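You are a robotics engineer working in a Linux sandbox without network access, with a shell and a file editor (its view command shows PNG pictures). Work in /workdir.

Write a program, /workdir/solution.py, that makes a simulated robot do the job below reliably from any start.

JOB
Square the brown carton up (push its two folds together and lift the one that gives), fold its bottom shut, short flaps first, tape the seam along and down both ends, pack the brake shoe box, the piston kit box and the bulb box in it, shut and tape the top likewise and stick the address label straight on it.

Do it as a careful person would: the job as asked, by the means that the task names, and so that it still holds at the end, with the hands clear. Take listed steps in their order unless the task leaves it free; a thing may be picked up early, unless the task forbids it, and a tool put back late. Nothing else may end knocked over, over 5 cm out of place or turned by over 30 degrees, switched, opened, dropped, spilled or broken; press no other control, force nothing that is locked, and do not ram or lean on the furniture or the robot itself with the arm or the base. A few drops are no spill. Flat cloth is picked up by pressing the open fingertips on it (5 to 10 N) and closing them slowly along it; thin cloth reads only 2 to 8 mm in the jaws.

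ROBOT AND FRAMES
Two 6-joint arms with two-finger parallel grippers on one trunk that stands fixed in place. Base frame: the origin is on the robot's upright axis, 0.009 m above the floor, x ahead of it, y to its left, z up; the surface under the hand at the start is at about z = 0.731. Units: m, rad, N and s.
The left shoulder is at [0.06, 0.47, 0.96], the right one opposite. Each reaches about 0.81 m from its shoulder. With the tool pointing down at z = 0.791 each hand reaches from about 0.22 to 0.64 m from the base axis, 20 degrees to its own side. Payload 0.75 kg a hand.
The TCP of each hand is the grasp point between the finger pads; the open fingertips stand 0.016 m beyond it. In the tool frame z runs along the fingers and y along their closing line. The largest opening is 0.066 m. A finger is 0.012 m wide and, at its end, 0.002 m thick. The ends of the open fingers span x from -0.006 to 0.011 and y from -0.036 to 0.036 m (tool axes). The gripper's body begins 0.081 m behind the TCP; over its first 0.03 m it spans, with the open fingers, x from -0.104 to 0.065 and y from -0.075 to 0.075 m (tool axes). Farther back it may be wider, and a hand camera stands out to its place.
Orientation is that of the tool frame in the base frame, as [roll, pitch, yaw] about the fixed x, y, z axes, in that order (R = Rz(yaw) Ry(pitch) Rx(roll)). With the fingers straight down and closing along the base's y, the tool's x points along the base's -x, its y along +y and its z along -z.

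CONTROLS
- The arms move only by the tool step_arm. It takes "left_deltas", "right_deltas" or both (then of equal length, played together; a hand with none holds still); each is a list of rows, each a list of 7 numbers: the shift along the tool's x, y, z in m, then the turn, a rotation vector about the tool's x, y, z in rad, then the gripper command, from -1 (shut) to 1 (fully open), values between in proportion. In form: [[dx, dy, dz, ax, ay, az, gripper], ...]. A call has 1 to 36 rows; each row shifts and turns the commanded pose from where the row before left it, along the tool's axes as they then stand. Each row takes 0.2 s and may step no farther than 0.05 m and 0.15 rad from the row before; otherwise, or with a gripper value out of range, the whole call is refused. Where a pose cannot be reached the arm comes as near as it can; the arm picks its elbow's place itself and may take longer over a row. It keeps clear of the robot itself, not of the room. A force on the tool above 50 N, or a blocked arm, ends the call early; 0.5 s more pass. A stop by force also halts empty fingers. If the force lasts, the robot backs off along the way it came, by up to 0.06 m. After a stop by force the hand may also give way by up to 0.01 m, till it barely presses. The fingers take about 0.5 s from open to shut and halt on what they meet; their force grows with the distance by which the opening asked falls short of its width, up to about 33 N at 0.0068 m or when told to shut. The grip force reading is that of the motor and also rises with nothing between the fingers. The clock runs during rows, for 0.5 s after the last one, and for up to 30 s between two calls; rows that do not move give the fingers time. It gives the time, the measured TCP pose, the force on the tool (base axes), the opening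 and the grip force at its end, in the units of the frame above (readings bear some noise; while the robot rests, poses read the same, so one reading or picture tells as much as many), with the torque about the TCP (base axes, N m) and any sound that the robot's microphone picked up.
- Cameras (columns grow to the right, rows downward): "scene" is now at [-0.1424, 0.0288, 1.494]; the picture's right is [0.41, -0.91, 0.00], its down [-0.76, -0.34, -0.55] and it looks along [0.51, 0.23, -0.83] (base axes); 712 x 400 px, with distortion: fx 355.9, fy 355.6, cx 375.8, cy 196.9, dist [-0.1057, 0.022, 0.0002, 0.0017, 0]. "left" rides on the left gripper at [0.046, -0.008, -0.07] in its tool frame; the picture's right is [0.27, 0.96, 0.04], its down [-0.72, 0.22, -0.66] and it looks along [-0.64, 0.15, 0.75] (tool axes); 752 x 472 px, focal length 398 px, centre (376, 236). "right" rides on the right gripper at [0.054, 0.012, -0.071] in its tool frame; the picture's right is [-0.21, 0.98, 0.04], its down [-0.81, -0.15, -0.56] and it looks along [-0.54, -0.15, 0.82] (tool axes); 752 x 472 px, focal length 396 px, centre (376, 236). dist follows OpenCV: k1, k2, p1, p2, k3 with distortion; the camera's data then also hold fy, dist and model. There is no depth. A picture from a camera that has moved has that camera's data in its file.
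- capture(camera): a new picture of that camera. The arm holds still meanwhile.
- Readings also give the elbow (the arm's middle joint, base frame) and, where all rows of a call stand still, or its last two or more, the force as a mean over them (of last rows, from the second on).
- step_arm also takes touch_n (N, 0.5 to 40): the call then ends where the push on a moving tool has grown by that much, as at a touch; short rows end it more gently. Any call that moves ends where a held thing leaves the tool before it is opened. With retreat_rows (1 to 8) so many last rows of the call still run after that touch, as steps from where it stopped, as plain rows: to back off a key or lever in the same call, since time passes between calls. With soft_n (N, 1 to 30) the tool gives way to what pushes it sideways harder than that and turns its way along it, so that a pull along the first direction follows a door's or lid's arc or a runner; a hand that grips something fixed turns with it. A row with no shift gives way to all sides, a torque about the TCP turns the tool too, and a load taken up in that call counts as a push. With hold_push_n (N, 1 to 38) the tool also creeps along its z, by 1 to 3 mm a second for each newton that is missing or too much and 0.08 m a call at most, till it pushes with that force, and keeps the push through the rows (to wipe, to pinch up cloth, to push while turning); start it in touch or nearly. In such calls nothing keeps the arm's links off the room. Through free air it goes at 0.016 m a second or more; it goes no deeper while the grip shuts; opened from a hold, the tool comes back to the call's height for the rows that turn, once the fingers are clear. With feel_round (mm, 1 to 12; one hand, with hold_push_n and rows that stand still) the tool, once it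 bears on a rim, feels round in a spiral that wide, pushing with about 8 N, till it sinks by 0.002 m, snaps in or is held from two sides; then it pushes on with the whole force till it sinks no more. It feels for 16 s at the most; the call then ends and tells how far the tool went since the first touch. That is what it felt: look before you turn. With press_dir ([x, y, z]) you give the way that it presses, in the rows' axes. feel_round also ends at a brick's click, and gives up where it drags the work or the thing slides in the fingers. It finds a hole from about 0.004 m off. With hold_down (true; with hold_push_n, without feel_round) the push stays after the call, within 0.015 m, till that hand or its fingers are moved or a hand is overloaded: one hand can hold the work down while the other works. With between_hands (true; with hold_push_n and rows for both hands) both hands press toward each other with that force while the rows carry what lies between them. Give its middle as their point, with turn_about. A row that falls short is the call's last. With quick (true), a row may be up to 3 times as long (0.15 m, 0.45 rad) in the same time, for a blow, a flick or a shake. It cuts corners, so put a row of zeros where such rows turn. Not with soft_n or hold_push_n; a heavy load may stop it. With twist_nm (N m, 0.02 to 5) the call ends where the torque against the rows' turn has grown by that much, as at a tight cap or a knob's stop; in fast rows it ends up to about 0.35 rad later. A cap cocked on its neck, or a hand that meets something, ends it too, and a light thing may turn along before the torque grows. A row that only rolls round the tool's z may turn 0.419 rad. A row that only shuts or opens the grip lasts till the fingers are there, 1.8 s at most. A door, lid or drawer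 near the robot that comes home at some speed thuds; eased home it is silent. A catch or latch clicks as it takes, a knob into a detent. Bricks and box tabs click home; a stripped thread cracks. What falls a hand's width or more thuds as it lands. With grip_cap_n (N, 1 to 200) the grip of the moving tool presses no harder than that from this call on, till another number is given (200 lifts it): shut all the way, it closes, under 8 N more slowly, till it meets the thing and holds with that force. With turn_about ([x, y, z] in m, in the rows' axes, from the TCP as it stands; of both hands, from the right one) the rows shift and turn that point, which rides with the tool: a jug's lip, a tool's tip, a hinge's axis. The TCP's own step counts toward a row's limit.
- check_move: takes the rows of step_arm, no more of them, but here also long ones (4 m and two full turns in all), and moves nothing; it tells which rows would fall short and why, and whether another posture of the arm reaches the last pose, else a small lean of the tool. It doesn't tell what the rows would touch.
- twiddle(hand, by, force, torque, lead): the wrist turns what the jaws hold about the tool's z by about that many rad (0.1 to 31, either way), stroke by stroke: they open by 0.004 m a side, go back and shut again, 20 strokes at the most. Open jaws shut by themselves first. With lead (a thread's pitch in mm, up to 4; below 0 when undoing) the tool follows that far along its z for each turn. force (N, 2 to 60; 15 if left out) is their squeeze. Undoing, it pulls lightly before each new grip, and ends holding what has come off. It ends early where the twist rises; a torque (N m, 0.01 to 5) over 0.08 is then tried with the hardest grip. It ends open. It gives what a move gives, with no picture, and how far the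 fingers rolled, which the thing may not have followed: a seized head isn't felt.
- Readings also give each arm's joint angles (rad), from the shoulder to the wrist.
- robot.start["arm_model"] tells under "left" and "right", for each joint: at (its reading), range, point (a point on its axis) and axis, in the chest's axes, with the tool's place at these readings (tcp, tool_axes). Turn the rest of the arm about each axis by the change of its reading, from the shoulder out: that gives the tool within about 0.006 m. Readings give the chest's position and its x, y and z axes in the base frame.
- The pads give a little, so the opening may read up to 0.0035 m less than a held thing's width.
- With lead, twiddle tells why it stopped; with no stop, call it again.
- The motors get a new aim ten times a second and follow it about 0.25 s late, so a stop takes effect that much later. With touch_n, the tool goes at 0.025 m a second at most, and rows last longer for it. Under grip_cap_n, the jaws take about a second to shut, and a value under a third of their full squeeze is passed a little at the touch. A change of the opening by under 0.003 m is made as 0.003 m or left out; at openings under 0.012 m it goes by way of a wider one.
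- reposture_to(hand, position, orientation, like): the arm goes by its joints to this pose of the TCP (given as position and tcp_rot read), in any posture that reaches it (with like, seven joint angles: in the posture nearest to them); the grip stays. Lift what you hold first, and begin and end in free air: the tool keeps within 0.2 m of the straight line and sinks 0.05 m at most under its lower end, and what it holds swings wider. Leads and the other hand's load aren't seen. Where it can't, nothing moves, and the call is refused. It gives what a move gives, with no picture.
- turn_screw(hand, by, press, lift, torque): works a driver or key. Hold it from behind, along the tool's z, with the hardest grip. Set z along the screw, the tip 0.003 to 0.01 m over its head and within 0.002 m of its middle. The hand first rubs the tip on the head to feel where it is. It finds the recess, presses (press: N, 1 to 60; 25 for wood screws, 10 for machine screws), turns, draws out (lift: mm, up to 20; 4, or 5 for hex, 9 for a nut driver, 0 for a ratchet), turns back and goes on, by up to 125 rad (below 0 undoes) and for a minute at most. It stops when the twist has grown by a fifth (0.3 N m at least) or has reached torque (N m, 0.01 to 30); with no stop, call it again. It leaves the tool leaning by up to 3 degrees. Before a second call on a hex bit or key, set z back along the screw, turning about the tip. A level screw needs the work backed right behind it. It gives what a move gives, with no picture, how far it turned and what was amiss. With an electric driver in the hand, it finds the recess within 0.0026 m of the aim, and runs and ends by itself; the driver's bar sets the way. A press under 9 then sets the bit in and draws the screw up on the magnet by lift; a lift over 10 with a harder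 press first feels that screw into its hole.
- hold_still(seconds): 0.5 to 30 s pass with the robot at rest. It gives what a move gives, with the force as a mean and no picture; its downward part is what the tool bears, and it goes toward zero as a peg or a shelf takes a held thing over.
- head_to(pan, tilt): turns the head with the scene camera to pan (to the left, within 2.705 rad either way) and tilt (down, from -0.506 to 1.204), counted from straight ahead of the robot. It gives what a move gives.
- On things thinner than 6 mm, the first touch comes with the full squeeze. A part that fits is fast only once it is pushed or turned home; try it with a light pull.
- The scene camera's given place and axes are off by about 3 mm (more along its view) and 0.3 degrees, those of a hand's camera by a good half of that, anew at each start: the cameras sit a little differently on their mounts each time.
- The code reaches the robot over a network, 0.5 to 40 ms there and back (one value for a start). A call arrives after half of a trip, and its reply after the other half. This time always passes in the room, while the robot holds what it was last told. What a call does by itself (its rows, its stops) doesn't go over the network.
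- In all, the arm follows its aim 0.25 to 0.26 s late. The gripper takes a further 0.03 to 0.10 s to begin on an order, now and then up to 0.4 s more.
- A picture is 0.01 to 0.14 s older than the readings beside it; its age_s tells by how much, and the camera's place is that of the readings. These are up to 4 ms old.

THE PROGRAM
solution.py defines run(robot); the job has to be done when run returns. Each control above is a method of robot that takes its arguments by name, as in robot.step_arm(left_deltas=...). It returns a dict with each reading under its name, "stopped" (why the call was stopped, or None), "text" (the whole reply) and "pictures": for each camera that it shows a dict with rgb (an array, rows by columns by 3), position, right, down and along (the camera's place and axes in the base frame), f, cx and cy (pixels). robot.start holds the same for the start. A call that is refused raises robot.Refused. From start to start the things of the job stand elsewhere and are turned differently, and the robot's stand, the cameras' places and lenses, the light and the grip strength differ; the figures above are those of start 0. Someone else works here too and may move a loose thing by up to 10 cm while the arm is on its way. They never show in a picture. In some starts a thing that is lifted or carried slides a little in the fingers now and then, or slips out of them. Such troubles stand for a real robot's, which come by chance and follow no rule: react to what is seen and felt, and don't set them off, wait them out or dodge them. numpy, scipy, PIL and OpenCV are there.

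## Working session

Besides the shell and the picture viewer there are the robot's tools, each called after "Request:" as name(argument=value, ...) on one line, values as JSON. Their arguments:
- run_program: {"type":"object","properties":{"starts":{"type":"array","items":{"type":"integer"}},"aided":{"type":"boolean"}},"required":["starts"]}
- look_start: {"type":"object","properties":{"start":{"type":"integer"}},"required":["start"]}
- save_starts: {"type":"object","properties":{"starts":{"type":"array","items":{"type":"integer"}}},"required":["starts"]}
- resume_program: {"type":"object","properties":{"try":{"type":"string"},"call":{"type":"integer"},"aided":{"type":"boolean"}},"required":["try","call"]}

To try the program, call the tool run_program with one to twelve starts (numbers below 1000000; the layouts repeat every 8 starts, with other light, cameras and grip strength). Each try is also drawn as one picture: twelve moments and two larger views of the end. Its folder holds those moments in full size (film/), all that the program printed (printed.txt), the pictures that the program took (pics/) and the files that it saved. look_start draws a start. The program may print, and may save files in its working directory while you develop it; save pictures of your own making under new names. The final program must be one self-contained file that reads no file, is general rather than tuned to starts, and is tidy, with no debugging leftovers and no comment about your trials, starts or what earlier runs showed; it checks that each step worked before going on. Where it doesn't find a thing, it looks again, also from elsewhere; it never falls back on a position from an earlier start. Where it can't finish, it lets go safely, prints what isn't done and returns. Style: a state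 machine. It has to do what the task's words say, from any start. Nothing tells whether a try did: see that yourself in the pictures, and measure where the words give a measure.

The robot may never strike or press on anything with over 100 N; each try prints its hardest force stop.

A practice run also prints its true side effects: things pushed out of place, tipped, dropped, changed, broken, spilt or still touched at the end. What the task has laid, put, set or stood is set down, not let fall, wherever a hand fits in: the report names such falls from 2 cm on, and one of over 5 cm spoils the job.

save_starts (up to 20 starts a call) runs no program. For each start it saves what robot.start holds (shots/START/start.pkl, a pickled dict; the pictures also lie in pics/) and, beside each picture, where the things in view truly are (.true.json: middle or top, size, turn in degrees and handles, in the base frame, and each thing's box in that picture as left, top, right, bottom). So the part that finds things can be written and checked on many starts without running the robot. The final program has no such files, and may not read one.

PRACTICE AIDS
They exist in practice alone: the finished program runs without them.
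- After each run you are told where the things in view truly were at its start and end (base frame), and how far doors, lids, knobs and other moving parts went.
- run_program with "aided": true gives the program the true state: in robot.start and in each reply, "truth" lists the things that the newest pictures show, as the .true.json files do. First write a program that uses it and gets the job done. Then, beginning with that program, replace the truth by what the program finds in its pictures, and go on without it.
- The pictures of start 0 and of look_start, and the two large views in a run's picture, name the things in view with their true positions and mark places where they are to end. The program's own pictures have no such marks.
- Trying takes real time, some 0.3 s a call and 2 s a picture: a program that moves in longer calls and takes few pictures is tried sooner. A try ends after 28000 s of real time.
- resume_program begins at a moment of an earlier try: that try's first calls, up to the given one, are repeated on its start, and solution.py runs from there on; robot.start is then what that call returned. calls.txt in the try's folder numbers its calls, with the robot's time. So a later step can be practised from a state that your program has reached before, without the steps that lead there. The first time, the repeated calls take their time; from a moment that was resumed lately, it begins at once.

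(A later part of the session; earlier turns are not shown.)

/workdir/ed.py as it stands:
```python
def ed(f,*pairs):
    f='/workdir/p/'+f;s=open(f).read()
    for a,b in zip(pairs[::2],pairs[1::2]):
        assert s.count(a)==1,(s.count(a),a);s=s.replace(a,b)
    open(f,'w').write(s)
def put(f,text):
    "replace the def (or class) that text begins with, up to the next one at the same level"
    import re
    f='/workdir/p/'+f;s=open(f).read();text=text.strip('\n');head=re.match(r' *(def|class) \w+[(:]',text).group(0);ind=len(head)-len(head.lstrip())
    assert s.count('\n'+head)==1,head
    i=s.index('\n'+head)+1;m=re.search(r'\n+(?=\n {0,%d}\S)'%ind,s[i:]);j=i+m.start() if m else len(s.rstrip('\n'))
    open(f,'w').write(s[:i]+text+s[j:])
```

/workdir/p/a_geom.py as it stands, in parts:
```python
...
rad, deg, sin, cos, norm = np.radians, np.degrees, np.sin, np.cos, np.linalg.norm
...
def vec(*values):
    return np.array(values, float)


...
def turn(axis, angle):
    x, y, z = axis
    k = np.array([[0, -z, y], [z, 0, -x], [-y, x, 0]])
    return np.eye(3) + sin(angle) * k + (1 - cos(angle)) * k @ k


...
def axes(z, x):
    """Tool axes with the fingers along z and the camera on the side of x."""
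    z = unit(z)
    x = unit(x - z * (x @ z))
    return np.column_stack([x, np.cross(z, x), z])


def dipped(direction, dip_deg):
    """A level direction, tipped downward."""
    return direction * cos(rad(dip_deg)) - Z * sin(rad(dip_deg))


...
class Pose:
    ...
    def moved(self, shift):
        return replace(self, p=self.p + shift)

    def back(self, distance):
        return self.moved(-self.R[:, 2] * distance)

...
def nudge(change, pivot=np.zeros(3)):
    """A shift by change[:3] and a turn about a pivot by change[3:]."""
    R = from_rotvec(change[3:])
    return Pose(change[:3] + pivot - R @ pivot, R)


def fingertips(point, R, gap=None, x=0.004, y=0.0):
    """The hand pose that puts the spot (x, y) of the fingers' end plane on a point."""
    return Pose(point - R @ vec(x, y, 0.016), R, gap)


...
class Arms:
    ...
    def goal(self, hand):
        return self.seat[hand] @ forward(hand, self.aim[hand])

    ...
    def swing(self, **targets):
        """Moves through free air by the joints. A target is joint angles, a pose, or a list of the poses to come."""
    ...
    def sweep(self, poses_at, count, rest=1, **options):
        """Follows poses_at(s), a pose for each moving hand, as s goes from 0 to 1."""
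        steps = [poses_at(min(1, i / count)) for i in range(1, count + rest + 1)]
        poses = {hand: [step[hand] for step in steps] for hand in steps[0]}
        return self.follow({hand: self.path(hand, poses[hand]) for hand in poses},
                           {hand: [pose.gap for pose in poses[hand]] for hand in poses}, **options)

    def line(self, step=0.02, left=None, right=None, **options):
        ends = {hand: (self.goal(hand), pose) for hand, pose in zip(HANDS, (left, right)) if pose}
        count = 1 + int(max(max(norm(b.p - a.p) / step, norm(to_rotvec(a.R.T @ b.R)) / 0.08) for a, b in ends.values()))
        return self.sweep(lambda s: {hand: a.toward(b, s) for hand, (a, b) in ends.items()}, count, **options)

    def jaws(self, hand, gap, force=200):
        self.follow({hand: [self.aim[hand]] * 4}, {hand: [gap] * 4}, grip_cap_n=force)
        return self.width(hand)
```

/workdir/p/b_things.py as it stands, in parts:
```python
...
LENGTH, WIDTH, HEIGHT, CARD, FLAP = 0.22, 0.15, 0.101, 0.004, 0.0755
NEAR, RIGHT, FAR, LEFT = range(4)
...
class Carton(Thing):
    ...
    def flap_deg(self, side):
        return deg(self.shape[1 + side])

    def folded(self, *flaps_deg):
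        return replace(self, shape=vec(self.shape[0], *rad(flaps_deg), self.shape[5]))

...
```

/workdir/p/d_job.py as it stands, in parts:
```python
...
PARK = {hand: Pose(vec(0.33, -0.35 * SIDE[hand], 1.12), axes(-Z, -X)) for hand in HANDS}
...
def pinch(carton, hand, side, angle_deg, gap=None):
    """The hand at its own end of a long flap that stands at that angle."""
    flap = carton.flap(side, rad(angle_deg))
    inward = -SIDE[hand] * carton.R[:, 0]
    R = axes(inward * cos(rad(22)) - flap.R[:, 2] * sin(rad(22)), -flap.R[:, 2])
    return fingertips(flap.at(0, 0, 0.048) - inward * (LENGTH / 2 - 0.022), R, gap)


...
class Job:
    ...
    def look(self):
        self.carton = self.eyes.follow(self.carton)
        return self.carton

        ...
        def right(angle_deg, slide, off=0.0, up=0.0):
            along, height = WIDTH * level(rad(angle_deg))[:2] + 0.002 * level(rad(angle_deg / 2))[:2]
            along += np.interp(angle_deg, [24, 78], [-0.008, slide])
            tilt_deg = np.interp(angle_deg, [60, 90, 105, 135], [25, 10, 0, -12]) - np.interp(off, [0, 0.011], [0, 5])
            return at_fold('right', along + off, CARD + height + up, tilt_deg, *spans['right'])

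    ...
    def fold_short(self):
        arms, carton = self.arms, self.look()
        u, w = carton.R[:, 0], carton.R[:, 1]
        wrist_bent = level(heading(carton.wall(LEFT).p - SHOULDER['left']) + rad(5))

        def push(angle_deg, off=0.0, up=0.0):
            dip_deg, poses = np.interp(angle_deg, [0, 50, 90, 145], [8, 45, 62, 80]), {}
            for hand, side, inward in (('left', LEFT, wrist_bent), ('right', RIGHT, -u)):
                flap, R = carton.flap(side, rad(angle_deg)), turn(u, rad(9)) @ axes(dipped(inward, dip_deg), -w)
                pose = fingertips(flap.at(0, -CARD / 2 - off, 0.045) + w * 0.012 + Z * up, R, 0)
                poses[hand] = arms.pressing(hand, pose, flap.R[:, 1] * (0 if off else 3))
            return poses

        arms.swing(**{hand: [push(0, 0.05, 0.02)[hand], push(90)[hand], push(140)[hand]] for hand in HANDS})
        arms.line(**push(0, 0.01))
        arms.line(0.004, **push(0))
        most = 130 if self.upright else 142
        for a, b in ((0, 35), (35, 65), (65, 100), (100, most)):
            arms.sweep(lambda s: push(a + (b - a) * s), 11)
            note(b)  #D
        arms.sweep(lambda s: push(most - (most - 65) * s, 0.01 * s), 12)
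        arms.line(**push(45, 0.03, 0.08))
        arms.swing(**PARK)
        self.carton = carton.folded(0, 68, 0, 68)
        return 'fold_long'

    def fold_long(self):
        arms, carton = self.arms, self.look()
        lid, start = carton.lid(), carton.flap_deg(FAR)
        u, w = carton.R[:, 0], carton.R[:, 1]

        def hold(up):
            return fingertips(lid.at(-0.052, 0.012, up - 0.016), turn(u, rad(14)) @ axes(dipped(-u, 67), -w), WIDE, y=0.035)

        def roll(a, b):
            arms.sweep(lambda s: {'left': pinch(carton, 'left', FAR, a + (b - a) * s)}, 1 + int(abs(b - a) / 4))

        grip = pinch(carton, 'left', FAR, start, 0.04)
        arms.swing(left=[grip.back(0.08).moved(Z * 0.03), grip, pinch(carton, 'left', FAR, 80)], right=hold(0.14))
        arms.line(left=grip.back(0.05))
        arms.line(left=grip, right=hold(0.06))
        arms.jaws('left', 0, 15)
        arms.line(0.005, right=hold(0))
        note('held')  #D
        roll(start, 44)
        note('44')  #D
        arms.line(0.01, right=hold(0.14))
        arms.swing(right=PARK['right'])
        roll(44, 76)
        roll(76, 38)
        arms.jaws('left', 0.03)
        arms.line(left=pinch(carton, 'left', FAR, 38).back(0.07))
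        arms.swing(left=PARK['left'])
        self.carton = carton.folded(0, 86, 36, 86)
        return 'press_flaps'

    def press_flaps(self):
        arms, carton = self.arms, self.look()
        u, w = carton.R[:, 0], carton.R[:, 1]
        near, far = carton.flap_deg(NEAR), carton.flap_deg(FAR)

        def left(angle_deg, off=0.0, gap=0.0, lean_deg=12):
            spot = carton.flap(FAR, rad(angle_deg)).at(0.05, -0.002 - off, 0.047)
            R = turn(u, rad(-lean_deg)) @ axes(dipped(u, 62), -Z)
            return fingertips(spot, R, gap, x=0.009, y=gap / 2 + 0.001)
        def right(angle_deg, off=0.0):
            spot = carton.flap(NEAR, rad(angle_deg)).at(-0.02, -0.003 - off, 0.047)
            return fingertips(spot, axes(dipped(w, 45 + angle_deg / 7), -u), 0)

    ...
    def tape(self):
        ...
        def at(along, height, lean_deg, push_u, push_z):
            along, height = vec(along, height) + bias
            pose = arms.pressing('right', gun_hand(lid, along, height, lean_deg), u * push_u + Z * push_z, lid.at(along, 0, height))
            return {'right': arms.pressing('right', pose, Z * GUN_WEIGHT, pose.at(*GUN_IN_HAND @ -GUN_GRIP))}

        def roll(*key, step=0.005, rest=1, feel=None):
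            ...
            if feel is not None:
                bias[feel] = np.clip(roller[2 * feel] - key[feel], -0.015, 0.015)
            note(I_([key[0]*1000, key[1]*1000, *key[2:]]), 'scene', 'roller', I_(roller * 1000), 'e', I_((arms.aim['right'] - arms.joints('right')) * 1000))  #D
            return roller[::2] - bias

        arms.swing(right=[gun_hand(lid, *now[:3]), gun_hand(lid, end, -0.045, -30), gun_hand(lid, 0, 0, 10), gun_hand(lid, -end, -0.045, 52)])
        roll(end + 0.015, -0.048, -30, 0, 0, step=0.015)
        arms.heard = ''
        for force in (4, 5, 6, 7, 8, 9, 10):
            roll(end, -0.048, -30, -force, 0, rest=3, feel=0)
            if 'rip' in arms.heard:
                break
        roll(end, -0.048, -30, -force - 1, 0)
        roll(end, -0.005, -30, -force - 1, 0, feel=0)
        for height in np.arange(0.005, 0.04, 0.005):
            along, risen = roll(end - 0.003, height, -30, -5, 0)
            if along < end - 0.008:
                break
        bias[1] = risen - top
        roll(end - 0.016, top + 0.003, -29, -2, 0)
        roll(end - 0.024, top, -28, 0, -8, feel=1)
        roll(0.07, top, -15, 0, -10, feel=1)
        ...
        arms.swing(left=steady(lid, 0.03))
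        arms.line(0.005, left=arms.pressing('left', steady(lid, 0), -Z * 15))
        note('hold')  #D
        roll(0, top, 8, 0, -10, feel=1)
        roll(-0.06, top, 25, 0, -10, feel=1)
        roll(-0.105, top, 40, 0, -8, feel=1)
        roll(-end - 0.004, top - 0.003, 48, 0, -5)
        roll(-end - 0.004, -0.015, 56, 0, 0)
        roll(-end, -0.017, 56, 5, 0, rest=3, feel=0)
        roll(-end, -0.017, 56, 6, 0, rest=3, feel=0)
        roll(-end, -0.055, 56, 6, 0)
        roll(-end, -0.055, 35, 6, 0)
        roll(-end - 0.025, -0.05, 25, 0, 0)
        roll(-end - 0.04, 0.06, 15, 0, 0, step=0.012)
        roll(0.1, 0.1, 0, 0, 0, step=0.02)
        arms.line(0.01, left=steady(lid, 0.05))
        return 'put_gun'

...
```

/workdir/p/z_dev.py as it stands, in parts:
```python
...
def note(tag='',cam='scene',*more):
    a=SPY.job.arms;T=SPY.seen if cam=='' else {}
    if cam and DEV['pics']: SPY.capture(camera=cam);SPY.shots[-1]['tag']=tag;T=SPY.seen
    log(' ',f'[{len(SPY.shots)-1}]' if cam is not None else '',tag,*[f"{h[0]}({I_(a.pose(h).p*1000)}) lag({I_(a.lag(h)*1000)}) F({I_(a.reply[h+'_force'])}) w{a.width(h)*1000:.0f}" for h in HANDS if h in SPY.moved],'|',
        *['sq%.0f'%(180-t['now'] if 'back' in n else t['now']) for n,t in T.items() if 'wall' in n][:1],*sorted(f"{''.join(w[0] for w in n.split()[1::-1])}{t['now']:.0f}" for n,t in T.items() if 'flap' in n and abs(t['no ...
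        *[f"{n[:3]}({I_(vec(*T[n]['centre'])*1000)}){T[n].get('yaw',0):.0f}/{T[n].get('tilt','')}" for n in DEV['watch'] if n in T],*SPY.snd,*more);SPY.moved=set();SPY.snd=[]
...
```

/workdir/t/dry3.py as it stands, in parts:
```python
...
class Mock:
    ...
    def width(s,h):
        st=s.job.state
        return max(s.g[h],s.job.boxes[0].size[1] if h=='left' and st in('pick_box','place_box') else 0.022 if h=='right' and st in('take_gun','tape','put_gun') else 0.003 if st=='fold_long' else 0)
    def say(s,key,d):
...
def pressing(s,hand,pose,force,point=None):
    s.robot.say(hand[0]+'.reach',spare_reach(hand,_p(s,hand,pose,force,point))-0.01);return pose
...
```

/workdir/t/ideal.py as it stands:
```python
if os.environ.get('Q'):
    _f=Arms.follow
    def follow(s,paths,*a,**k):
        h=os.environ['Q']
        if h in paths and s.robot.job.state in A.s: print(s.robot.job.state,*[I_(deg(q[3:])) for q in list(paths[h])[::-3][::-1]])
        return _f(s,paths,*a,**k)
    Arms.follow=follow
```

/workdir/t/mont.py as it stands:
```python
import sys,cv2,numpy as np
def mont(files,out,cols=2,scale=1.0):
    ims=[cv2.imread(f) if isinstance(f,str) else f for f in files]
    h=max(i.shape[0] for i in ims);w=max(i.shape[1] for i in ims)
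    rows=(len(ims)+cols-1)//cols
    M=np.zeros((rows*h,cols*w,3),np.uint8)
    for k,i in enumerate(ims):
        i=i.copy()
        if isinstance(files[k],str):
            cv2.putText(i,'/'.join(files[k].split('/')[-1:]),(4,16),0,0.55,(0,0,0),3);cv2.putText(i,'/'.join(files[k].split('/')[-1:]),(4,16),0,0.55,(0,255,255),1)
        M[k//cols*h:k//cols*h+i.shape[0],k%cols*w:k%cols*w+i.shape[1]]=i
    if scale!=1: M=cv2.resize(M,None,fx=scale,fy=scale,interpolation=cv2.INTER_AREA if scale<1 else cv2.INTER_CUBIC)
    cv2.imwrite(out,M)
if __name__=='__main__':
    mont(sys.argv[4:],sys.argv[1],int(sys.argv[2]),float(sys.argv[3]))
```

Request:
run_program(starts=[9,10,12,15], aided=true)

```text
start 9: the program ran to its end; ended at 300 s after 154 calls; force stops 0; side effects: pa carton back bottom is still touched; pa carton front bottom is still touched; picture: runs/078_start9/film.png
truly, at the start (base frame, m): brake shoe box middle [0.297, 0.317, 0.769], turned -70.0 degrees; brown carton inside top [0.302, 0.033, 0.827], turned -64.0 degrees; piston kit box middle [0.38, 0.297, 0.77], turned -79.0 degrees; bulb box middle [0.448, 0.305, 0.767], turned -91.0 degrees; address label middle [0.546, 0.308, 0.824], turned -106.0 degrees; brown carton left bottom flap middle [0.25, 0.047, 0.757], turned to 0.0 degrees (shut 90.0, open 0.0); brown carton front bottom flap middle [0.262, 0.014, 0.75], turned to 0.0 degrees (shut 90.0, open 0.0); brown carton left wall middle [0.326, 0.084, 0.757], turned to 2.0 degrees (shut 90.0, open 0.0); brown carton back bottom flap middle [0.328, -0.121, 0.759], turned to 0.0 degrees (shut 90.0, open 0.0); brown carton back wall middle [0.408, -0.082, 0.759], turned to 178.0 degrees (shut 90.0, open 0.0); brown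 carton left top flap middle [0.403, 0.122, 0.757], turned to 0.0 degrees (shut 90.0, open 0.0); brown carton front top flap middle [0.422, 0.092, 0.75], turned to 0.0 degrees (shut 90.0, open 0.0); brown carton back top flap middle [0.488, -0.042, 0.759], turned to 0.0 degrees (shut 90.0, open 0.0); label feeder middle [0.571, 0.301, 0.786], turned -106.0 degrees; carton leaflet middle [0.689, -0.02, 0.881], turned -89.0 degrees; red tape gun middle [0.474, -0.348, 0.777], turned 41.0 degrees
truly, at the end (base frame, m): brown carton middle [0.351, -0.095, 0.874], turned -53.0 degrees; brake shoe box middle [0.297, 0.317, 0.769], turned -70.0 degrees; brown carton inside top [0.412, -0.049, 0.919], turned -53.0 degrees; piston kit box middle [0.38, 0.297, 0.77], turned -79.0 degrees; bulb box middle [0.448, 0.305, 0.767], turned -91.0 degrees; address label middle [0.546, 0.308, 0.824], turned -106.0 degrees; brown carton left bottom flap middle [0.369, 0.006, 0.921], turned to 90.0 degrees (shut 90.0, open 0.0); brown carton back bottom flap middle [0.447, -0.031, 0.925], turned to 90.3 degrees (shut 90.0, open 0.0); brown carton front bottom flap middle [0.381, -0.072, 0.925], turned to 90.3 degrees (shut 90.0, open 0.0); brown carton left wall middle [0.347, 0.038, 0.875], turned to 87.4 degrees (shut 90.0, open 0.0); brown carton back wall middle [0.478, -0.008, 0.875], turned to 92.6 degrees (shut 90.0, open 0.0); brown carton right bottom flap middle [0.46, -0.109, 0.921], turned to 90.0 degrees (shut 90.0, open 0.0); brown carton left top flap middle [0.347, 0.038, 0.79], turned to -0.0 degrees (shut 90.0, open 0.0); brown carton right wall middle [0.482, -0.141, 0.875], turned to 87.4 degrees (shut 90.0, open 0.0); brown carton back top flap middle [0.48,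 -0.006, 0.786], turned to -3.7 degrees (shut 90.0, open 0.0); brown carton front top flap middle [0.355, -0.092, 0.786], turned to 6.9 degrees (shut 90.0, open 0.0)
truly, parts that move: brown carton left bottom flap turns from 90 (shut) to 0 (open) degrees: 0 at the start, 0 to 139.8 on the way, 90 at the end; brown carton front bottom flap turns from 90 (shut) to 0 (open) degrees: 0 at the start, 0 to 90.3 on the way, 90.3 at the end; brown carton left wall turns from 90 (shut) to 0 (open) degrees: 2 at the start, 2 to 134 on the way, 87.4 at the end; brown carton back bottom flap turns from 90 (shut) to 0 (open) degrees: 0 at the start, 0 to 90.3 on the way, 90.3 at the end; brown carton back wall turns from 90 (shut) to 0 (open) degrees: 178 at the start, 46 to 178 on the way, 92.6 at the end; brown carton left top flap turns from 90 (shut) to 0 (open) degrees: 0 at the start, 0 to 0 on the way, -0 at the end; brown carton front top flap turns from 90 (shut) to 0 (open) degrees: 0 at the start, 0 to 6.9 on the way, 6.9 at the end; brown carton back top flap turns from 90 (shut) to 0 (open) degrees: 0 at the start, -3.7 to 2.8 on the way, -3.7 at the end

start 10: the program ran to its end; ended at 298 s after 150 calls; force stops 0; side effects: pa carton back bottom is still touched; pa carton front bottom is still touched; picture: runs/078_start10/film.png
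truly, at the start (base frame, m): brown carton middle [0.442, -0.044, 0.735], turned -92.0 degrees; brake shoe box middle [0.481, 0.22, 0.755], turned -77.0 degrees; brown carton inside top [0.398, -0.042, 0.812], turned -92.0 degrees; piston kit box middle [0.571, 0.183, 0.756], turned -102.0 degrees; bulb box middle [0.65, 0.227, 0.753], turned -93.0 degrees; address label middle [0.742, 0.218, 0.809], turned -97.0 degrees; brown carton back bottom flap middle [0.347, -0.19, 0.744], turned to 0.0 degrees (shut 90.0, open 0.0); brown carton front bottom flap middle [0.353, -0.04, 0.735], turned to 0.0 degrees (shut 90.0, open 0.0); brown carton left bottom flap middle [0.359, -0.005, 0.742], turned to 0.0 degrees (shut 90.0, open 0.0); brown carton back wall middle [0.436, -0.194, 0.744], turned to 178.0 degrees (shut 90.0, open 0.0); brown carton left wall middle [0.444, -0.009, 0.742], turned to 2.0 degrees (shut 90.0, open 0.0); brown carton back top flap middle [0.524, -0.198, 0.744], turned to 0.0 degrees (shut 90.0, open 0.0); brown carton left top flap middle [0.528, -0.013, 0.742], turned to 0.0 degrees (shut 90.0, open 0.0); brown carton front top flap middle [0.531, -0.048, 0.735], turned to 0.0 degrees (shut 90.0, open 0.0)
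truly, at the end (base frame, m): brown carton middle [0.322, -0.122, 0.86], turned -58.0 degrees; brake shoe box middle [0.481, 0.22, 0.755], turned -77.0 degrees; brown carton inside top [0.386, -0.081, 0.905], turned -58.0 degrees; piston kit box middle [0.571, 0.183, 0.756], turned -102.0 degrees; address label middle [0.742, 0.218, 0.809], turned -97.0 degrees; brown carton left bottom flap middle [0.348, -0.022, 0.906], turned to 90.0 degrees (shut 90.0, open 0.0); brown carton back bottom flap middle [0.422, -0.066, 0.911], turned to 90.3 degrees (shut 90.0, open 0.0); brown carton front bottom flap middle [0.353, -0.101, 0.911], turned to 90.0 degrees (shut 90.0, open 0.0); brown carton left wall middle [0.33, 0.011, 0.859], turned to 87.4 degrees (shut 90.0, open 0.0); brown carton back wall middle [0.456, -0.046, 0.861], turned to 92.6 degrees (shut 90.0, open 0.0); brown carton right bottom flap middle [0.428, -0.145, 0.908], turned to 90.0 degrees (shut 90.0, open 0.0); brown carton right wall middle [0.448, -0.179, 0.862], turned to 87.4 degrees (shut 90.0, open 0.0); brown carton left top flap middle [0.331, 0.011, 0.774], turned to 0.0 degrees (shut 90.0, open 0.0); brown carton back top flap middle [0.458, -0.046, 0.773], turned to -1.7 degrees (shut 90.0, open 0.0); brown carton front top flap middle [0.325, -0.121, 0.771], turned to 2.4 degrees (shut 90.0, open 0.0); brown carton right top flap middle [0.449, -0.179, 0.777], turned to -0.0 degrees (shut 90.0, open 0.0)
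truly, parts that move: brown carton back bottom flap turns from 90 (shut) to 0 (open) degrees: 0 at the start, 0 to 90.3 on the way, 90.3 at the end; brown carton front bottom flap turns from 90 (shut) to 0 (open) degrees: 0 at the start, 0 to 90.3 on the way, 90 at the end; brown carton left bottom flap turns from 90 (shut) to 0 (open) degrees: 0 at the start, 0 to 140.6 on the way, 90 at the end; brown carton back wall turns from 90 (shut) to 0 (open) degrees: 178 at the start, 45 to 178 on the way, 92.6 at the end; brown carton left wall turns from 90 (shut) to 0 (open) degrees: 2 at the start, 2 to 135 on the way, 87.4 at the end; brown carton back top flap turns from 90 (shut) to 0 (open) degrees: 0 at the start, -3.4 to 4.1 on the way, -1.7 at the end; brown carton left top flap turns from 90 (shut) to 0 (open) degrees: 0 at the start, 0 to 0 on the way, 0 at the end; brown carton front top flap turns from 90 (shut) to 0 (open) degrees: 0 at the start, -3.4 to 4 on the way, 2.4 at the end

start 12: the program ran to its end; ended at 305 s after 155 calls; force stops 0; side effects: pa carton back bottom is still touched; pa carton front bottom is still touched; picture: runs/078_start12/film.png
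truly, at the start (base frame, m): brown carton middle [0.413, -0.099, 0.747], turned -83.0 degrees; brake shoe box middle [0.404, 0.141, 0.767], turned -93.0 degrees; brown carton inside top [0.369, -0.105, 0.824], turned -83.0 degrees; piston kit box middle [0.57, 0.072, 0.769], turned 48.0 degrees; bulb box middle [0.506, 0.171, 0.765], turned 95.0 degrees; address label middle [0.685, 0.166, 0.82], turned -104.0 degrees; brown carton front bottom flap middle [0.325, -0.11, 0.747], turned to 0.0 degrees (shut 90.0, open 0.0); brown carton left bottom flap middle [0.324, -0.075, 0.754], turned to 0.0 degrees (shut 90.0, open 0.0); brown carton back bottom flap middle [0.344, -0.259, 0.756], turned to 0.0 degrees (shut 90.0, open 0.0); brown carton left wall middle [0.408, -0.064, 0.754], turned to 2.0 degrees (shut 90.0, open 0.0); brown carton back wall middle [0.432, -0.248, 0.756], turned to 178.0 degrees (shut 90.0, open 0.0); brown carton left top flap middle [0.493, -0.054, 0.754], turned to 0.0 degrees (shut 90.0, open 0.0); brown carton front top flap middle [0.501, -0.088, 0.747], turned to 0.0 degrees (shut 90.0, open 0.0); brown carton back top flap middle [0.52, -0.237, 0.756], turned to 0.0 degrees (shut 90.0, open 0.0); red tape gun middle [0.387, -0.441, 0.774], turned -45.0 degrees
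truly, at the end (base frame, m): brown carton middle [0.296, -0.136, 0.871], turned -60.0 degrees; brake shoe box middle [0.404, 0.141, 0.767], turned -93.0 degrees; brown carton inside top [0.363, -0.098, 0.916], turned -60.0 degrees; piston kit box middle [0.57, 0.072, 0.769], turned 48.0 degrees; bulb box middle [0.506, 0.171, 0.765], turned 95.0 degrees; address label middle [0.685, 0.166, 0.82], turned -104.0 degrees; brown carton left bottom flap middle [0.326, -0.035, 0.918], turned to 90.0 degrees (shut 90.0, open 0.0); brown carton back bottom flap middle [0.397, -0.081, 0.922], turned to 90.3 degrees (shut 90.0, open 0.0); brown carton front bottom flap middle [0.329, -0.117, 0.923], turned to 87.3 degrees (shut 90.0, open 0.0); brown carton back wall middle [0.43, -0.061, 0.872], turned to 90.9 degrees (shut 90.0, open 0.0); brown carton left wall middle [0.308, -0.002, 0.871], turned to 89.1 degrees (shut 90.0, open 0.0); brown carton right bottom flap middle [0.4, -0.163, 0.918], turned to 90.0 degrees (shut 90.0, open 0.0); brown carton left top flap middle [0.308, -0.002, 0.786], turned to -0.0 degrees (shut 90.0, open 0.0); brown carton back top flap middle [0.434, -0.059, 0.783], turned to -5.3 degrees (shut 90.0, open 0.0); brown carton right wall middle [0.419, -0.196, 0.871], turned to 89.1 degrees (shut 90.0, open 0.0); brown carton front top flap middle [0.303, -0.133, 0.783], turned to 10.6 degrees (shut 90.0, open 0.0)
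truly, parts that move: brown carton front bottom flap turns from 90 (shut) to 0 (open) degrees: 0 at the start, -0.8 to 90.3 on the way, 87.3 at the end; brown carton left bottom flap turns from 90 (shut) to 0 (open) degrees: 0 at the start, 0 to 143.4 on the way, 90 at the end; brown carton back bottom flap turns from 90 (shut) to 0 (open) degrees: 0 at the start, 0 to 90.3 on the way, 90.3 at the end; brown carton left wall turns from 90 (shut) to 0 (open) degrees: 2 at the start, 2 to 135 on the way, 89.1 at the end; brown carton back wall turns from 90 (shut) to 0 (open) degrees: 178 at the start, 45 to 178 on the way, 90.9 at the end; brown carton left top flap turns from 90 (shut) to 0 (open) degrees: 0 at the start, 0 to 0 on the way, -0 at the end; brown carton front top flap turns from 90 (shut) to 0 (open) degrees: 0 at the start, 0 to 10.6 on the way, 10.6 at the end; brown carton back top flap turns from 90 (shut) to 0 (open) degrees: 0 at the start, -5.3 to 0.5 on the way, -5.3 at the end

start 15: the program ran to its end; ended at 306 s after 151 calls; force stops 0; side effects: pa carton back bottom is still touched; pa carton front bottom is still touched; picture: runs/078_start15/film.png
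truly, at the start (base frame, m): brown carton middle [0.45, -0.102, 0.735], turned -104.0 degrees; brake shoe box middle [0.383, 0.111, 0.753], turned -89.0 degrees; brown carton inside top [0.406, -0.091, 0.812], turned -104.0 degrees; piston kit box middle [0.535, 0.115, 0.755], turned 61.0 degrees; bulb box middle [0.459, 0.134, 0.751], turned 67.0 degrees; address label middle [0.654, 0.095, 0.808], turned -104.0 degrees; brown carton front bottom flap middle [0.363, -0.08, 0.735], turned to 0.0 degrees (shut 90.0, open 0.0); brown carton left bottom flap middle [0.376, -0.047, 0.742], turned to 0.0 degrees (shut 90.0, open 0.0); brown carton back bottom flap middle [0.327, -0.225, 0.744], turned to 0.0 degrees (shut 90.0, open 0.0); brown carton left wall middle [0.458, -0.067, 0.742], turned to 2.0 degrees (shut 90.0, open 0.0); brown carton back wall middle [0.413, -0.247, 0.744], turned to 178.0 degrees (shut 90.0, open 0.0); brown carton left top flap middle [0.54, -0.088, 0.742], turned to 0.0 degrees (shut 90.0, open 0.0); brown carton front top flap middle [0.536, -0.123, 0.735], turned to 0.0 degrees (shut 90.0, open 0.0); brown carton back top flap middle [0.499, -0.269, 0.744], turned to 0.0 degrees (shut 90.0, open 0.0); carton leaflet middle [0.716, -0.246, 0.866], turned -104.0 degrees; label feeder middle [0.679, 0.088, 0.771], turned -104.0 degrees
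truly, at the end (base frame, m): brown carton middle [0.3, -0.139, 0.86], turned -56.0 degrees; brake shoe box middle [0.383, 0.111, 0.753], turned -89.0 degrees; brown carton inside top [0.364, -0.096, 0.904], turned -56.0 degrees; piston kit box middle [0.535, 0.115, 0.755], turned 61.0 degrees; bulb box middle [0.459, 0.134, 0.751], turned 67.0 degrees; address label middle [0.654, 0.095, 0.808], turned -104.0 degrees; brown carton left bottom flap middle [0.323, -0.037, 0.906], turned to 90.0 degrees (shut 90.0, open 0.0); brown carton back bottom flap middle [0.398, -0.078, 0.91], turned to 90.3 degrees (shut 90.0, open 0.0); brown carton front bottom flap middle [0.332, -0.118, 0.91], turned to 90.3 degrees (shut 90.0, open 0.0); brown carton left wall middle [0.303, -0.005, 0.86], turned to 88.3 degrees (shut 90.0, open 0.0); brown carton back wall middle [0.43, -0.057, 0.86], turned to 91.7 degrees (shut 90.0, open 0.0); brown carton right bottom flap middle [0.407, -0.159, 0.906], turned to 90.0 degrees (shut 90.0, open 0.0); brown carton left top flap middle [0.303, -0.005, 0.775], turned to -0.0 degrees (shut 90.0, open 0.0); brown carton right wall middle [0.427, -0.191, 0.86], turned to 88.3 degrees (shut 90.0, open 0.0); brown carton back top flap middle [0.429, -0.058, 0.771], turned to 2.0 degrees (shut 90.0, open 0.0); brown carton front top flap middle [0.302, -0.138, 0.771], turned to 3.4 degrees (shut 90.0, open 0.0)
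truly, parts that move: brown carton front bottom flap turns from 90 (shut) to 0 (open) degrees: 0 at the start, -0.4 to 90.3 on the way, 90.3 at the end; brown carton left bottom flap turns from 90 (shut) to 0 (open) degrees: 0 at the start, 0 to 142 on the way, 90 at the end; brown carton back bottom flap turns from 90 (shut) to 0 (open) degrees: 0 at the start, -0.7 to 90.3 on the way, 90.3 at the end; brown carton left wall turns from 90 (shut) to 0 (open) degrees: 2 at the start, 2 to 135 on the way, 88.3 at the end; brown carton back wall turns from 90 (shut) to 0 (open) degrees: 178 at the start, 45 to 178 on the way, 91.7 at the end; brown carton left top flap turns from 90 (shut) to 0 (open) degrees: 0 at the start, 0 to 0 on the way, -0 at the end; brown carton front top flap turns from 90 (shut) to 0 (open) degrees: 0 at the start, 0 to 3.4 on the way, 3.4 at the end; brown carton back top flap turns from 90 (shut) to 0 (open) degrees: 0 at the start, 0 to 8.9 on the way, 2 at the end
```

```bash
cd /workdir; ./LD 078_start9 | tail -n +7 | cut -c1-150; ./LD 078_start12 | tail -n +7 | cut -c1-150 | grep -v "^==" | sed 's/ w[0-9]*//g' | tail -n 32
```

```text
== 1 square call 44 t=69
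  [20] look carto(375,-19,755,-64) by(0,0,0) 2,2,-3,0,0,0 0.91 l(0,1,0) w66 r(1,-1,1) w66 | sq2
{'left': (0, 0.053), 'right': (0, 0.053)} 0.06
  [21] up l(9,-14,11) w53 r(-18,28,4) w53 | sq12
  [22] 80 l(1,-4,4) w53 r(-6,4,-7) w53 | sq81 bro(367,1,758)-64/4
  [23] 102 l(1,-2,3) w53 r(-4,0,-9) w53 | sq104 0.0016785941784031725
  [24] off l(1,0,2) w53 | sq101 bro(368,-1,750)-64/0
  [25] gone l(0,0,-3) w53 | 
  [26] 136 r(4,-4,-11) w53 | sq134
== 2 stand call 67 t=122
  [27] look carto(364,-4,826,-64) by(-8,10,0) 78,2,2,-1,0,0 0.91 l(0,1,0) w53 r(0,0,0) w53 | sq78 bro(358,16,750)-64/0
  [28] lifted l(2,-5,10) w43 r(-10,13,6) w43 | bro(359,17,772)-63/1
  [29] moved l(0,-3,1) w43 r(-12,14,-2) w43 | sq74 bro(347,-70,901)-58/90
== 3 true_up call 83 t=157
  [30] look carto(419,-51,875,-59) by(4,4,1) 74,-3,3,4,0,-1 0.91 l(-1,-1,-1) w43 r(0,-1,1) w43 | bro(343,-67,875)-58/90
  [31] true l(2,-2,3) w66 r(-8,12,5) w66 | sq90 bro(351,-88,876)-58/90
== 4 fold_short call 98 t=191
  [32] look carto(418,-52,875,-59) by(0,-2,0) 90,-1,3,3,1,0 0.97 l(0,0,0) w66 r(0,0,1) w66 | 
  [33] 35 l(-1,-1,-3) w0 r(-9,10,-1) w0 | bl37 br30 bro(353,-87,875)-59/90
  [34] 65 l(0,0,-5) w0 r(-7,7,-3) w0 | bl67 br65
  [35] 100 l(-1,1,-9) w0 r(-5,3,-8) w0 | bl99 br104
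  [36] 142 l(-2,3,-8) w0 r(2,-4,-6) w0 | bl140 br145
== 5 fold_long call 117 t=228
  [37] look carto(418,-53,875,-59) by(-1,-1,0) 89,-3,70,2,68,1 0.94 l(0,-1,-1) w0 r(-1,1,0) w0 | bl73 br75
  [38] held l(-1,1,-2) w3 r(0,-2,-6) w66 | sq88 bb2 bl100 br100 bro(351,-87,875)-58/90
  [39] 44 l(-1,-2,-4) w4 | bb37 tf2
== 6 press_flaps call 137 t=268
  [40] look carto(421,-51,875,-55) by(4,2,3) 87,-2,87,35,86,1 0.81 l(-1,2,-1) w30 r(-1,2,0) w66 | bb34 bl82 br88 bro(357,-87,875)-55/90
  [41] pinned l(-21,-7,-37) w0 r(1,1,1) w0 | bb46 bf3 bl84 tf4 bro(351,-93,875)-54/90
  [42] flat l(-8,-5,-7) w0 r(-1,-3,-11) w0 | bb87 bf90 bl90 tf2 bro(356,-91,875)-53/90
  [43] open l(-10,-5,-8) w53 | 
  [44] pressed l(-13,0,-25) w52 | bb90
== 7 take_gun call 154 t=300
  [18] look carto(423,-176,752,-83) by(0,0,0) 2,1,-1,1,2,0 1.00 l(1,0,-1) r(0,-2,1) | sq2 bro(413,-99,747)-83/0
{'left': (0, 0.053), 'right': (0.018, 0.02)} 0.07999999999999999
  [19] up l(-10,-20,11) r(-6,25,1) | sq14 bro(407,-96,748)-82/0
  [20] 80 l(-3,-2,3) r(-3,3,-5) | sq83 bro(417,-180,755)-83/4
  [21] 102 l(0,0,2) r(-3,0,-6) | sq105 -0.0003534384479921422
  [22] off l(2,0,7) | sq102 bro(417,-181,747)-83/0
  [23] gone l(0,1,3) | 
  [24] 136 r(1,-5,-7) | sq135
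  [25] look carto(417,-189,823,-82) by(-7,1,1) 79,1,1,-1,-1,1 0.94 l(1,0,0) r(0,0,-1) | sq79 bro(416,-172,747)-82/0
  [26] lifted l(-3,-7,17) r(-3,12,1) | sq76 bro(419,-173,765)-82/5
  [27] moved l(-3,-4,1) r(-12,15,0) | bro(306,-112,898)-63/90
  [28] look carto(377,-91,872,-63) by(2,4,0) 76,-1,2,2,1,0 0.85 l(1,-1,-1) r(0,0,-2) | bro(300,-108,872)-63/90
  [29] true l(1,-2,5) r(-6,9,1) | sq90 bro(307,-126,872)-63/90
  [30] look carto(378,-93,872,-63) by(1,-2,0) 89,-1,2,2,-4,0 0.81 l(1,0,0) r(-1,-1,-1) | 
  [31] 35 l(-2,-2,-1) r(-6,6,-2) | sq88 bl36 br33 bro(309,-127,872)-62/90
  [32] 65 l(-1,0,-4) r(-5,4,-4) | bl68 br66
  [33] 100 l(-1,1,-7) r(-3,2,-5) | bl101 br102
  [34] 142 l(-2,2,-7) r(1,-3,-3) | bl143 br142
  [35] look carto(377,-94,872,-62) by(-1,-1,1) 87,-1,71,2,68,1 0.92 l(0,1,-1) r(-1,0,-2) | bl75 br74 bro(307,-126,872)-62/90
  [36] held l(-1,0,1) r(0,-1,-4) | bl100 br99 bro(308,-128,872)-62/90
  [37] 44 l(-3,-2,-6) | bb35 bl102 tf2 bro(308,-128,872)-60/90
  [38] look carto(379,-94,872,-60) by(2,1,2) 87,-2,87,34,86,1 0.91 l(2,0,-2) r(-3,-1,-1) | bb33 bl82 br88 bro(311,-128,872)-60/90
  [39] pinned l(-24,-7,-37) r(0,-2,1) | bb40 bf4 tb-2 tf5 bro(304,-133,872)-58/90
  [40] flat l(-16,-8,-13) r(1,-5,-8) | bb74 bf90 bl90 br90 tf7 bro(302,-134,871)-60/90
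  [41] open l(-16,-8,-11) | bb79
  [42] pressed l(-16,-2,-27) | bb90
```

```bash
cd /workdir && for s in 10 15; do ./LD 078_start$s | tail -n 6 | cut -c1-150 | grep -v "^==" | sed 's/ w[0-9]*//g'; done; python3 t/v.py -r 078_start12 -i=39,40,42 -c 250,70,270,200 -s 2 -n 3
```

```text
  [38] look carto(396,-86,858,-59) by(6,-2,4) 88,-1,86,33,86,1 0.93 l(2,0,-1) r(0,0,2) | sq88 bb33 bl82 br87 bro(327,-121,860)-59/90
  [39] pinned l(-6,3,-29) r(1,-1,1) | bb79 bf2 bl88 br89 tb-3 tf4 bro(322,-123,860)-58/90
  [40] flat l(-10,-3,-9) r(-3,-4,-11) | bb89 bf90 bl90 tb3 tf-3 bro(329,-119,860)-58/90
  [41] open l(-9,-4,-6) | 
  [42] pressed l(-12,2,-28) | bro(327,-119,860)-58/90
  [36] look carto(362,-100,859,-58) by(1,-3,3) 87,-1,86,34,86,2 0.92 l(-1,0,0) r(-1,0,1) | bb34 bl82 br88 bro(298,-136,860)-59/90
  [37] pinned l(-3,3,-19) r(0,0,1) | bb90 bl90 br90 bro(292,-139,860)-57/90
  [38] flat l(-7,0,-10) r(2,-6,-10) | bb86 bf90 tb7 tf2 bro(303,-135,860)-56/90
  [39] open l(-9,-2,-7) | bb89
  [40] pressed l(-11,3,-26) | 
```

View /workdir/t/a.png

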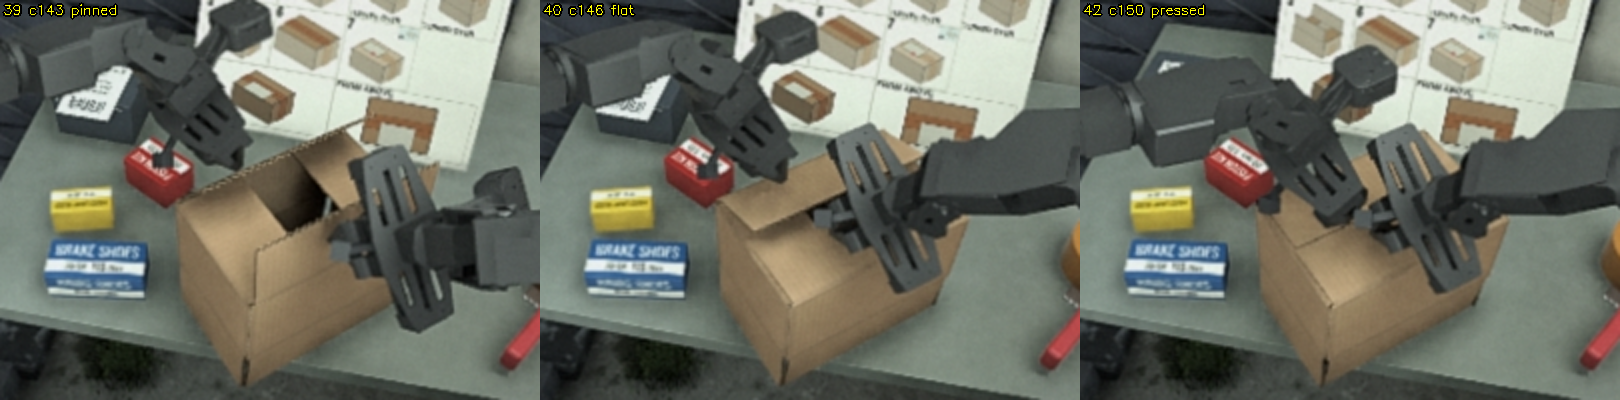

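```bash
cd /workdir && PYTHONPATH=. python3 - <<'E'
from ed import *
ed('d_job.py',"""        roll(44, 76)
        roll(76, 38)
        arms.jaws('left', 0.03)
        arms.line(left=pinch(carton, 'left', FAR, 38).back(0.07))
        arms.swing(left=PARK['left'])
        self.carton = carton.folded(0, 86, 36, 86)
        return 'press_flaps'
""","""        self.carton = carton.folded(0, 88, 70, 88)
        return 'fold_near'

    def fold_near(self):
        arms, carton = self.arms, self.look()
        start = carton.flap_deg(NEAR)

        def push(angle_deg, force, off=0.0):
            flap, R = carton.flap(NEAR, rad(angle_deg)), axes(dipped(carton.R[:, 1], 45 + angle_deg / 7), -carton.R[:, 0])
            return arms.pressing('right', fingertips(flap.at(-0.02, -CARD / 2 - off, 0.047), R, 0), flap.R[:, 1] * force)

        arms.swing(right=[push(start, 0, 0.05).moved(Z * 0.06), push(90, 0)])
        arms.line(right=push(start, 0, 0.012))
        arms.line(0.005, right=push(start, 3))
        arms.sweep(lambda s: {'right': push(start + (90 - start) * s, 4)}, 18)
        arms.line(0.004, right=push(90, 9))
        note('near')  #D
        held, crease = arms.goal('left'), carton.flap(FAR, 0).p
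        arms.sweep(lambda s: {'left': nudge(vec(0, 0, 0, *carton.R[:, 0] * rad(-38 * s)), crease) @ held}, 10)
        arms.jaws('left', 0.03)
        arms.line(left=arms.goal('left').back(0.07))
        arms.line(left=arms.goal('left').moved(Z * 0.06))
        self.carton = carton.folded(90, 90, 35, 90)
        return 'hold_flaps'
""","""        arms.swing(right=PARK['right'])
        self.carton = carton.folded(0, 88""","""        roll(44, 76)
        arms.swing(right=PARK['right'])
        self.carton = carton.folded(0, 88""","def fold_long(","def fold_far(","return 'fold_long'","return 'fold_far'","def press_flaps(","def hold_flaps(")
put('d_job.py','''
    def hold_flaps(self):
        """The left hand presses the far flap down again and spreads its fingers over the seam, which frees the right."""
        arms, carton = self.arms, self.look()
        u, start = carton.R[:, 0], carton.flap_deg(FAR)

        def push(angle_deg, force, off=0.0, gap=0.0, lean_deg=12):
            flap, R = carton.flap(FAR, rad(angle_deg)), turn(u, rad(-lean_deg)) @ axes(dipped(u, 62), -Z)
            pose = fingertips(flap.at(0.05, -CARD / 2 - off, 0.047), R, gap, x=0.009, y=gap / 2 + 0.001)
            return arms.pressing('left', pose, flap.R[:, 1] * force)

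        arms.swing(left=push(start, 0, 0.012).back(0.08))
        arms.line(left=push(start, 0, 0.012))
        arms.line(0.005, push(start, 1))
        arms.sweep(lambda s: {'left': push(start + (90 - start) * s, 1 + 4 * s)}, 11)
        note('pinned')  #D
        arms.sweep(lambda s: {'left': push(90, 5, 0, 0.052 * s)}, 8)
        note('open')  #D
        arms.line(0.004, push(90, 14, 0, 0.052, 0))
        note('pressed')  #D
        arms.line(0.01, right=arms.pose('right').back(0.05).moved(u * 0.02))
        arms.swing(right=arms.aim['right'] - vec(0.6, 0.1, 0, 0, 0, 0))
        arms.swing(right=PARK['right'])
        self.carton = carton.folded(90, 90, 90, 90)
        return 'take_gun'
''')
ed('d_job.py',"""        roll(-end, -0.017, 56, 5, 0, rest=3, feel=0)
        roll(-end, -0.017, 56, 6, 0, rest=3, feel=0)
        roll(-end, -0.055, 56, 6, 0)
        roll(-end, -0.055, 35, 6, 0)""","""        roll(-end, -0.017, 56, 5, 0, rest=3, feel=0)
        roll(-end, -0.017, 56, 8, 0, rest=3, feel=0)
        roll(-end, -0.035, 56, 8, 0, feel=0)
        roll(-end, -0.055, 56, 8, 0)
        roll(-end, -0.055, 35, 8, 0)""","for force in (4, 5, 6, 7, 8, 9, 10):","for force in (5, 7, 8, 9, 10):","""        roll(end, -0.048, -30, -force - 1, 0)
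        roll(end, -0.005, -30, -force - 1, 0, feel=0)""","""        force = max(force + 1, 8)
        roll(end, -0.048, -30, -force, 0, feel=0)
        roll(end, -0.027, -30, -force, 0, feel=0)
        roll(end, -0.005, -30, -force, 0, feel=0)""")
E
sed -i "s/st=='fold_long'/st in('fold_far','fold_near')/" t/dry3.py
export OPENBLAS_NUM_THREADS=1; python3 -u t/dry3.py 017 -s fold_far,fold_near,hold_flaps -t 10| grep -v '^L.*t=8\|tape\|square'; ./mk2 -r 078_start12 -i 5 -state fold_far -stop set_upright -w 'brown carton,red tape gun'
```

```text
  hold_flaps: r.f-l.f 1@17, r.rail-l.motor 6@17, r.cam-l.rail -3@17
  fold_far^: l.wrist-deck 8@21
  hold_flaps^: r.f-l.f 1@17, r.rail-l.motor 6@17, r.cam-l.rail -3@17
  hold_flaps: r.f-l.f 1@17, r.rail-l.motor 6@17, r.cam-l.rail -3@17
  hold_flaps^: r.f-l.f 1@17, r.rail-l.motor 6@17, r.cam-l.rail -3@17
  fold_near: r.q6 9@9
  hold_flaps: r.f-l.f 1@17, r.rail-l.motor 6@17, r.cam-l.rail -3@17
  fold_far^: l.wrist-deck 10@21
  hold_flaps^: r.f-l.f 1@17, r.rail-l.motor 6@17, r.cam-l.rail -3@17
resume 078_start12 call 114 fold_long
```

```bash
cd /workdir && sed -i 's/flap.at(-0.02, -CARD/flap.at(-0.03, -CARD/' p/d_job.py && ./mk2 -r 078_start12 -i 5 -state fold_far -stop pick_box -w 'brown carton,red tape gun'
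```

```text
resume 078_start12 call 114 fold_long
```

Request:
resume_program(try="078_start12", call=114, aided=true)

```text
start 12: the program ran to its end; ended at 505 s after 171 calls; force stops 0; side effects: none; picture: runs/079_start12/film.png
truly, at the start (base frame, m): brown carton middle [0.413, -0.099, 0.747], turned -83.0 degrees; brake shoe box middle [0.404, 0.141, 0.767], turned -93.0 degrees; brown carton inside top [0.369, -0.105, 0.824], turned -83.0 degrees; piston kit box middle [0.57, 0.072, 0.769], turned 48.0 degrees; bulb box middle [0.506, 0.171, 0.765], turned 95.0 degrees; address label middle [0.685, 0.166, 0.82], turned -104.0 degrees; brown carton front bottom flap middle [0.325, -0.11, 0.747], turned to 0.0 degrees (shut 90.0, open 0.0); brown carton left bottom flap middle [0.324, -0.075, 0.754], turned to 0.0 degrees (shut 90.0, open 0.0); brown carton back bottom flap middle [0.344, -0.259, 0.756], turned to 0.0 degrees (shut 90.0, open 0.0); brown carton left wall middle [0.408, -0.064, 0.754], turned to 2.0 degrees (shut 90.0, open 0.0); brown carton back wall middle [0.432, -0.248, 0.756], turned to 178.0 degrees (shut 90.0, open 0.0); brown carton left top flap middle [0.493, -0.054, 0.754], turned to 0.0 degrees (shut 90.0, open 0.0); brown carton front top flap middle [0.501, -0.088, 0.747], turned to 0.0 degrees (shut 90.0, open 0.0); brown carton back top flap middle [0.52, -0.237, 0.756], turned to 0.0 degrees (shut 90.0, open 0.0); red tape gun middle [0.387, -0.441, 0.774], turned -45.0 degrees
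truly, at the end (base frame, m): brown carton middle [0.376, -0.058, 0.876], turned -91.0 degrees; brake shoe box middle [0.409, 0.156, 0.767], turned -85.0 degrees; brown carton inside top [0.338, -0.058, 0.796], turned -91.0 degrees; piston kit box middle [0.57, 0.072, 0.769], turned 48.0 degrees; bulb box middle [0.506, 0.171, 0.765], turned 95.0 degrees; address label middle [0.685, 0.166, 0.82], turned -104.0 degrees; brown carton right top flap middle [0.263, -0.171, 0.902], turned to -1.1 degrees (shut 90.0, open 0.0); brown carton front top flap middle [0.326, -0.058, 0.95], turned to -1.2 degrees (shut 90.0, open 0.0); brown carton right wall middle [0.311, -0.17, 0.832], turned to 89.3 degrees (shut 90.0, open 0.0); brown carton left top flap middle [0.265, 0.053, 0.902], turned to 1.4 degrees (shut 90.0, open 0.0); red tape gun middle [0.399, -0.456, 0.774], turned -46.0 degrees; brown carton right bottom flap middle [0.339, -0.133, 0.793], turned to 87.8 degrees (shut 90.0, open 0.0); brown carton back top flap middle [0.203, -0.058, 0.864], turned to 7.4 degrees (shut 90.0, open 0.0); brown carton left wall middle [0.314, 0.053, 0.832], turned to 89.3 degrees (shut 90.0, open 0.0); brown carton front bottom flap middle [0.393, -0.059, 0.798], turned to 52.1 degrees (shut 90.0, open 0.0); brown carton back wall middle [0.25, -0.059, 0.789], turned to 90.7 degrees (shut 90.0, open 0.0)
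truly, parts that move: brown carton front bottom flap turns from 90 (shut) to 0 (open) degrees: 0 at the start, 0 to 90.3 on the way, 52.1 at the end; brown carton left bottom flap turns from 90 (shut) to 0 (open) degrees: 0 at the start, 0 to 143.4 on the way, 87.6 at the end; brown carton back bottom flap turns from 90 (shut) to 0 (open) degrees: 0 at the start, 0 to 90.4 on the way, 55.3 at the end; brown carton left wall turns from 90 (shut) to 0 (open) degrees: 2 at the start, 2 to 135 on the way, 89.3 at the end; brown carton back wall turns from 90 (shut) to 0 (open) degrees: 178 at the start, 45 to 178 on the way, 90.7 at the end; brown carton left top flap turns from 90 (shut) to 0 (open) degrees: 0 at the start, 0 to 2.9 on the way, 1.4 at the end; brown carton front top flap turns from 90 (shut) to 0 (open) degrees: 0 at the start, -2.8 to 9.2 on the way, -1.2 at the end; brown carton back top flap turns from 90 (shut) to 0 (open) degrees: 0 at the start, -1.4 to 7.5 on the way, 7.4 at the end
```

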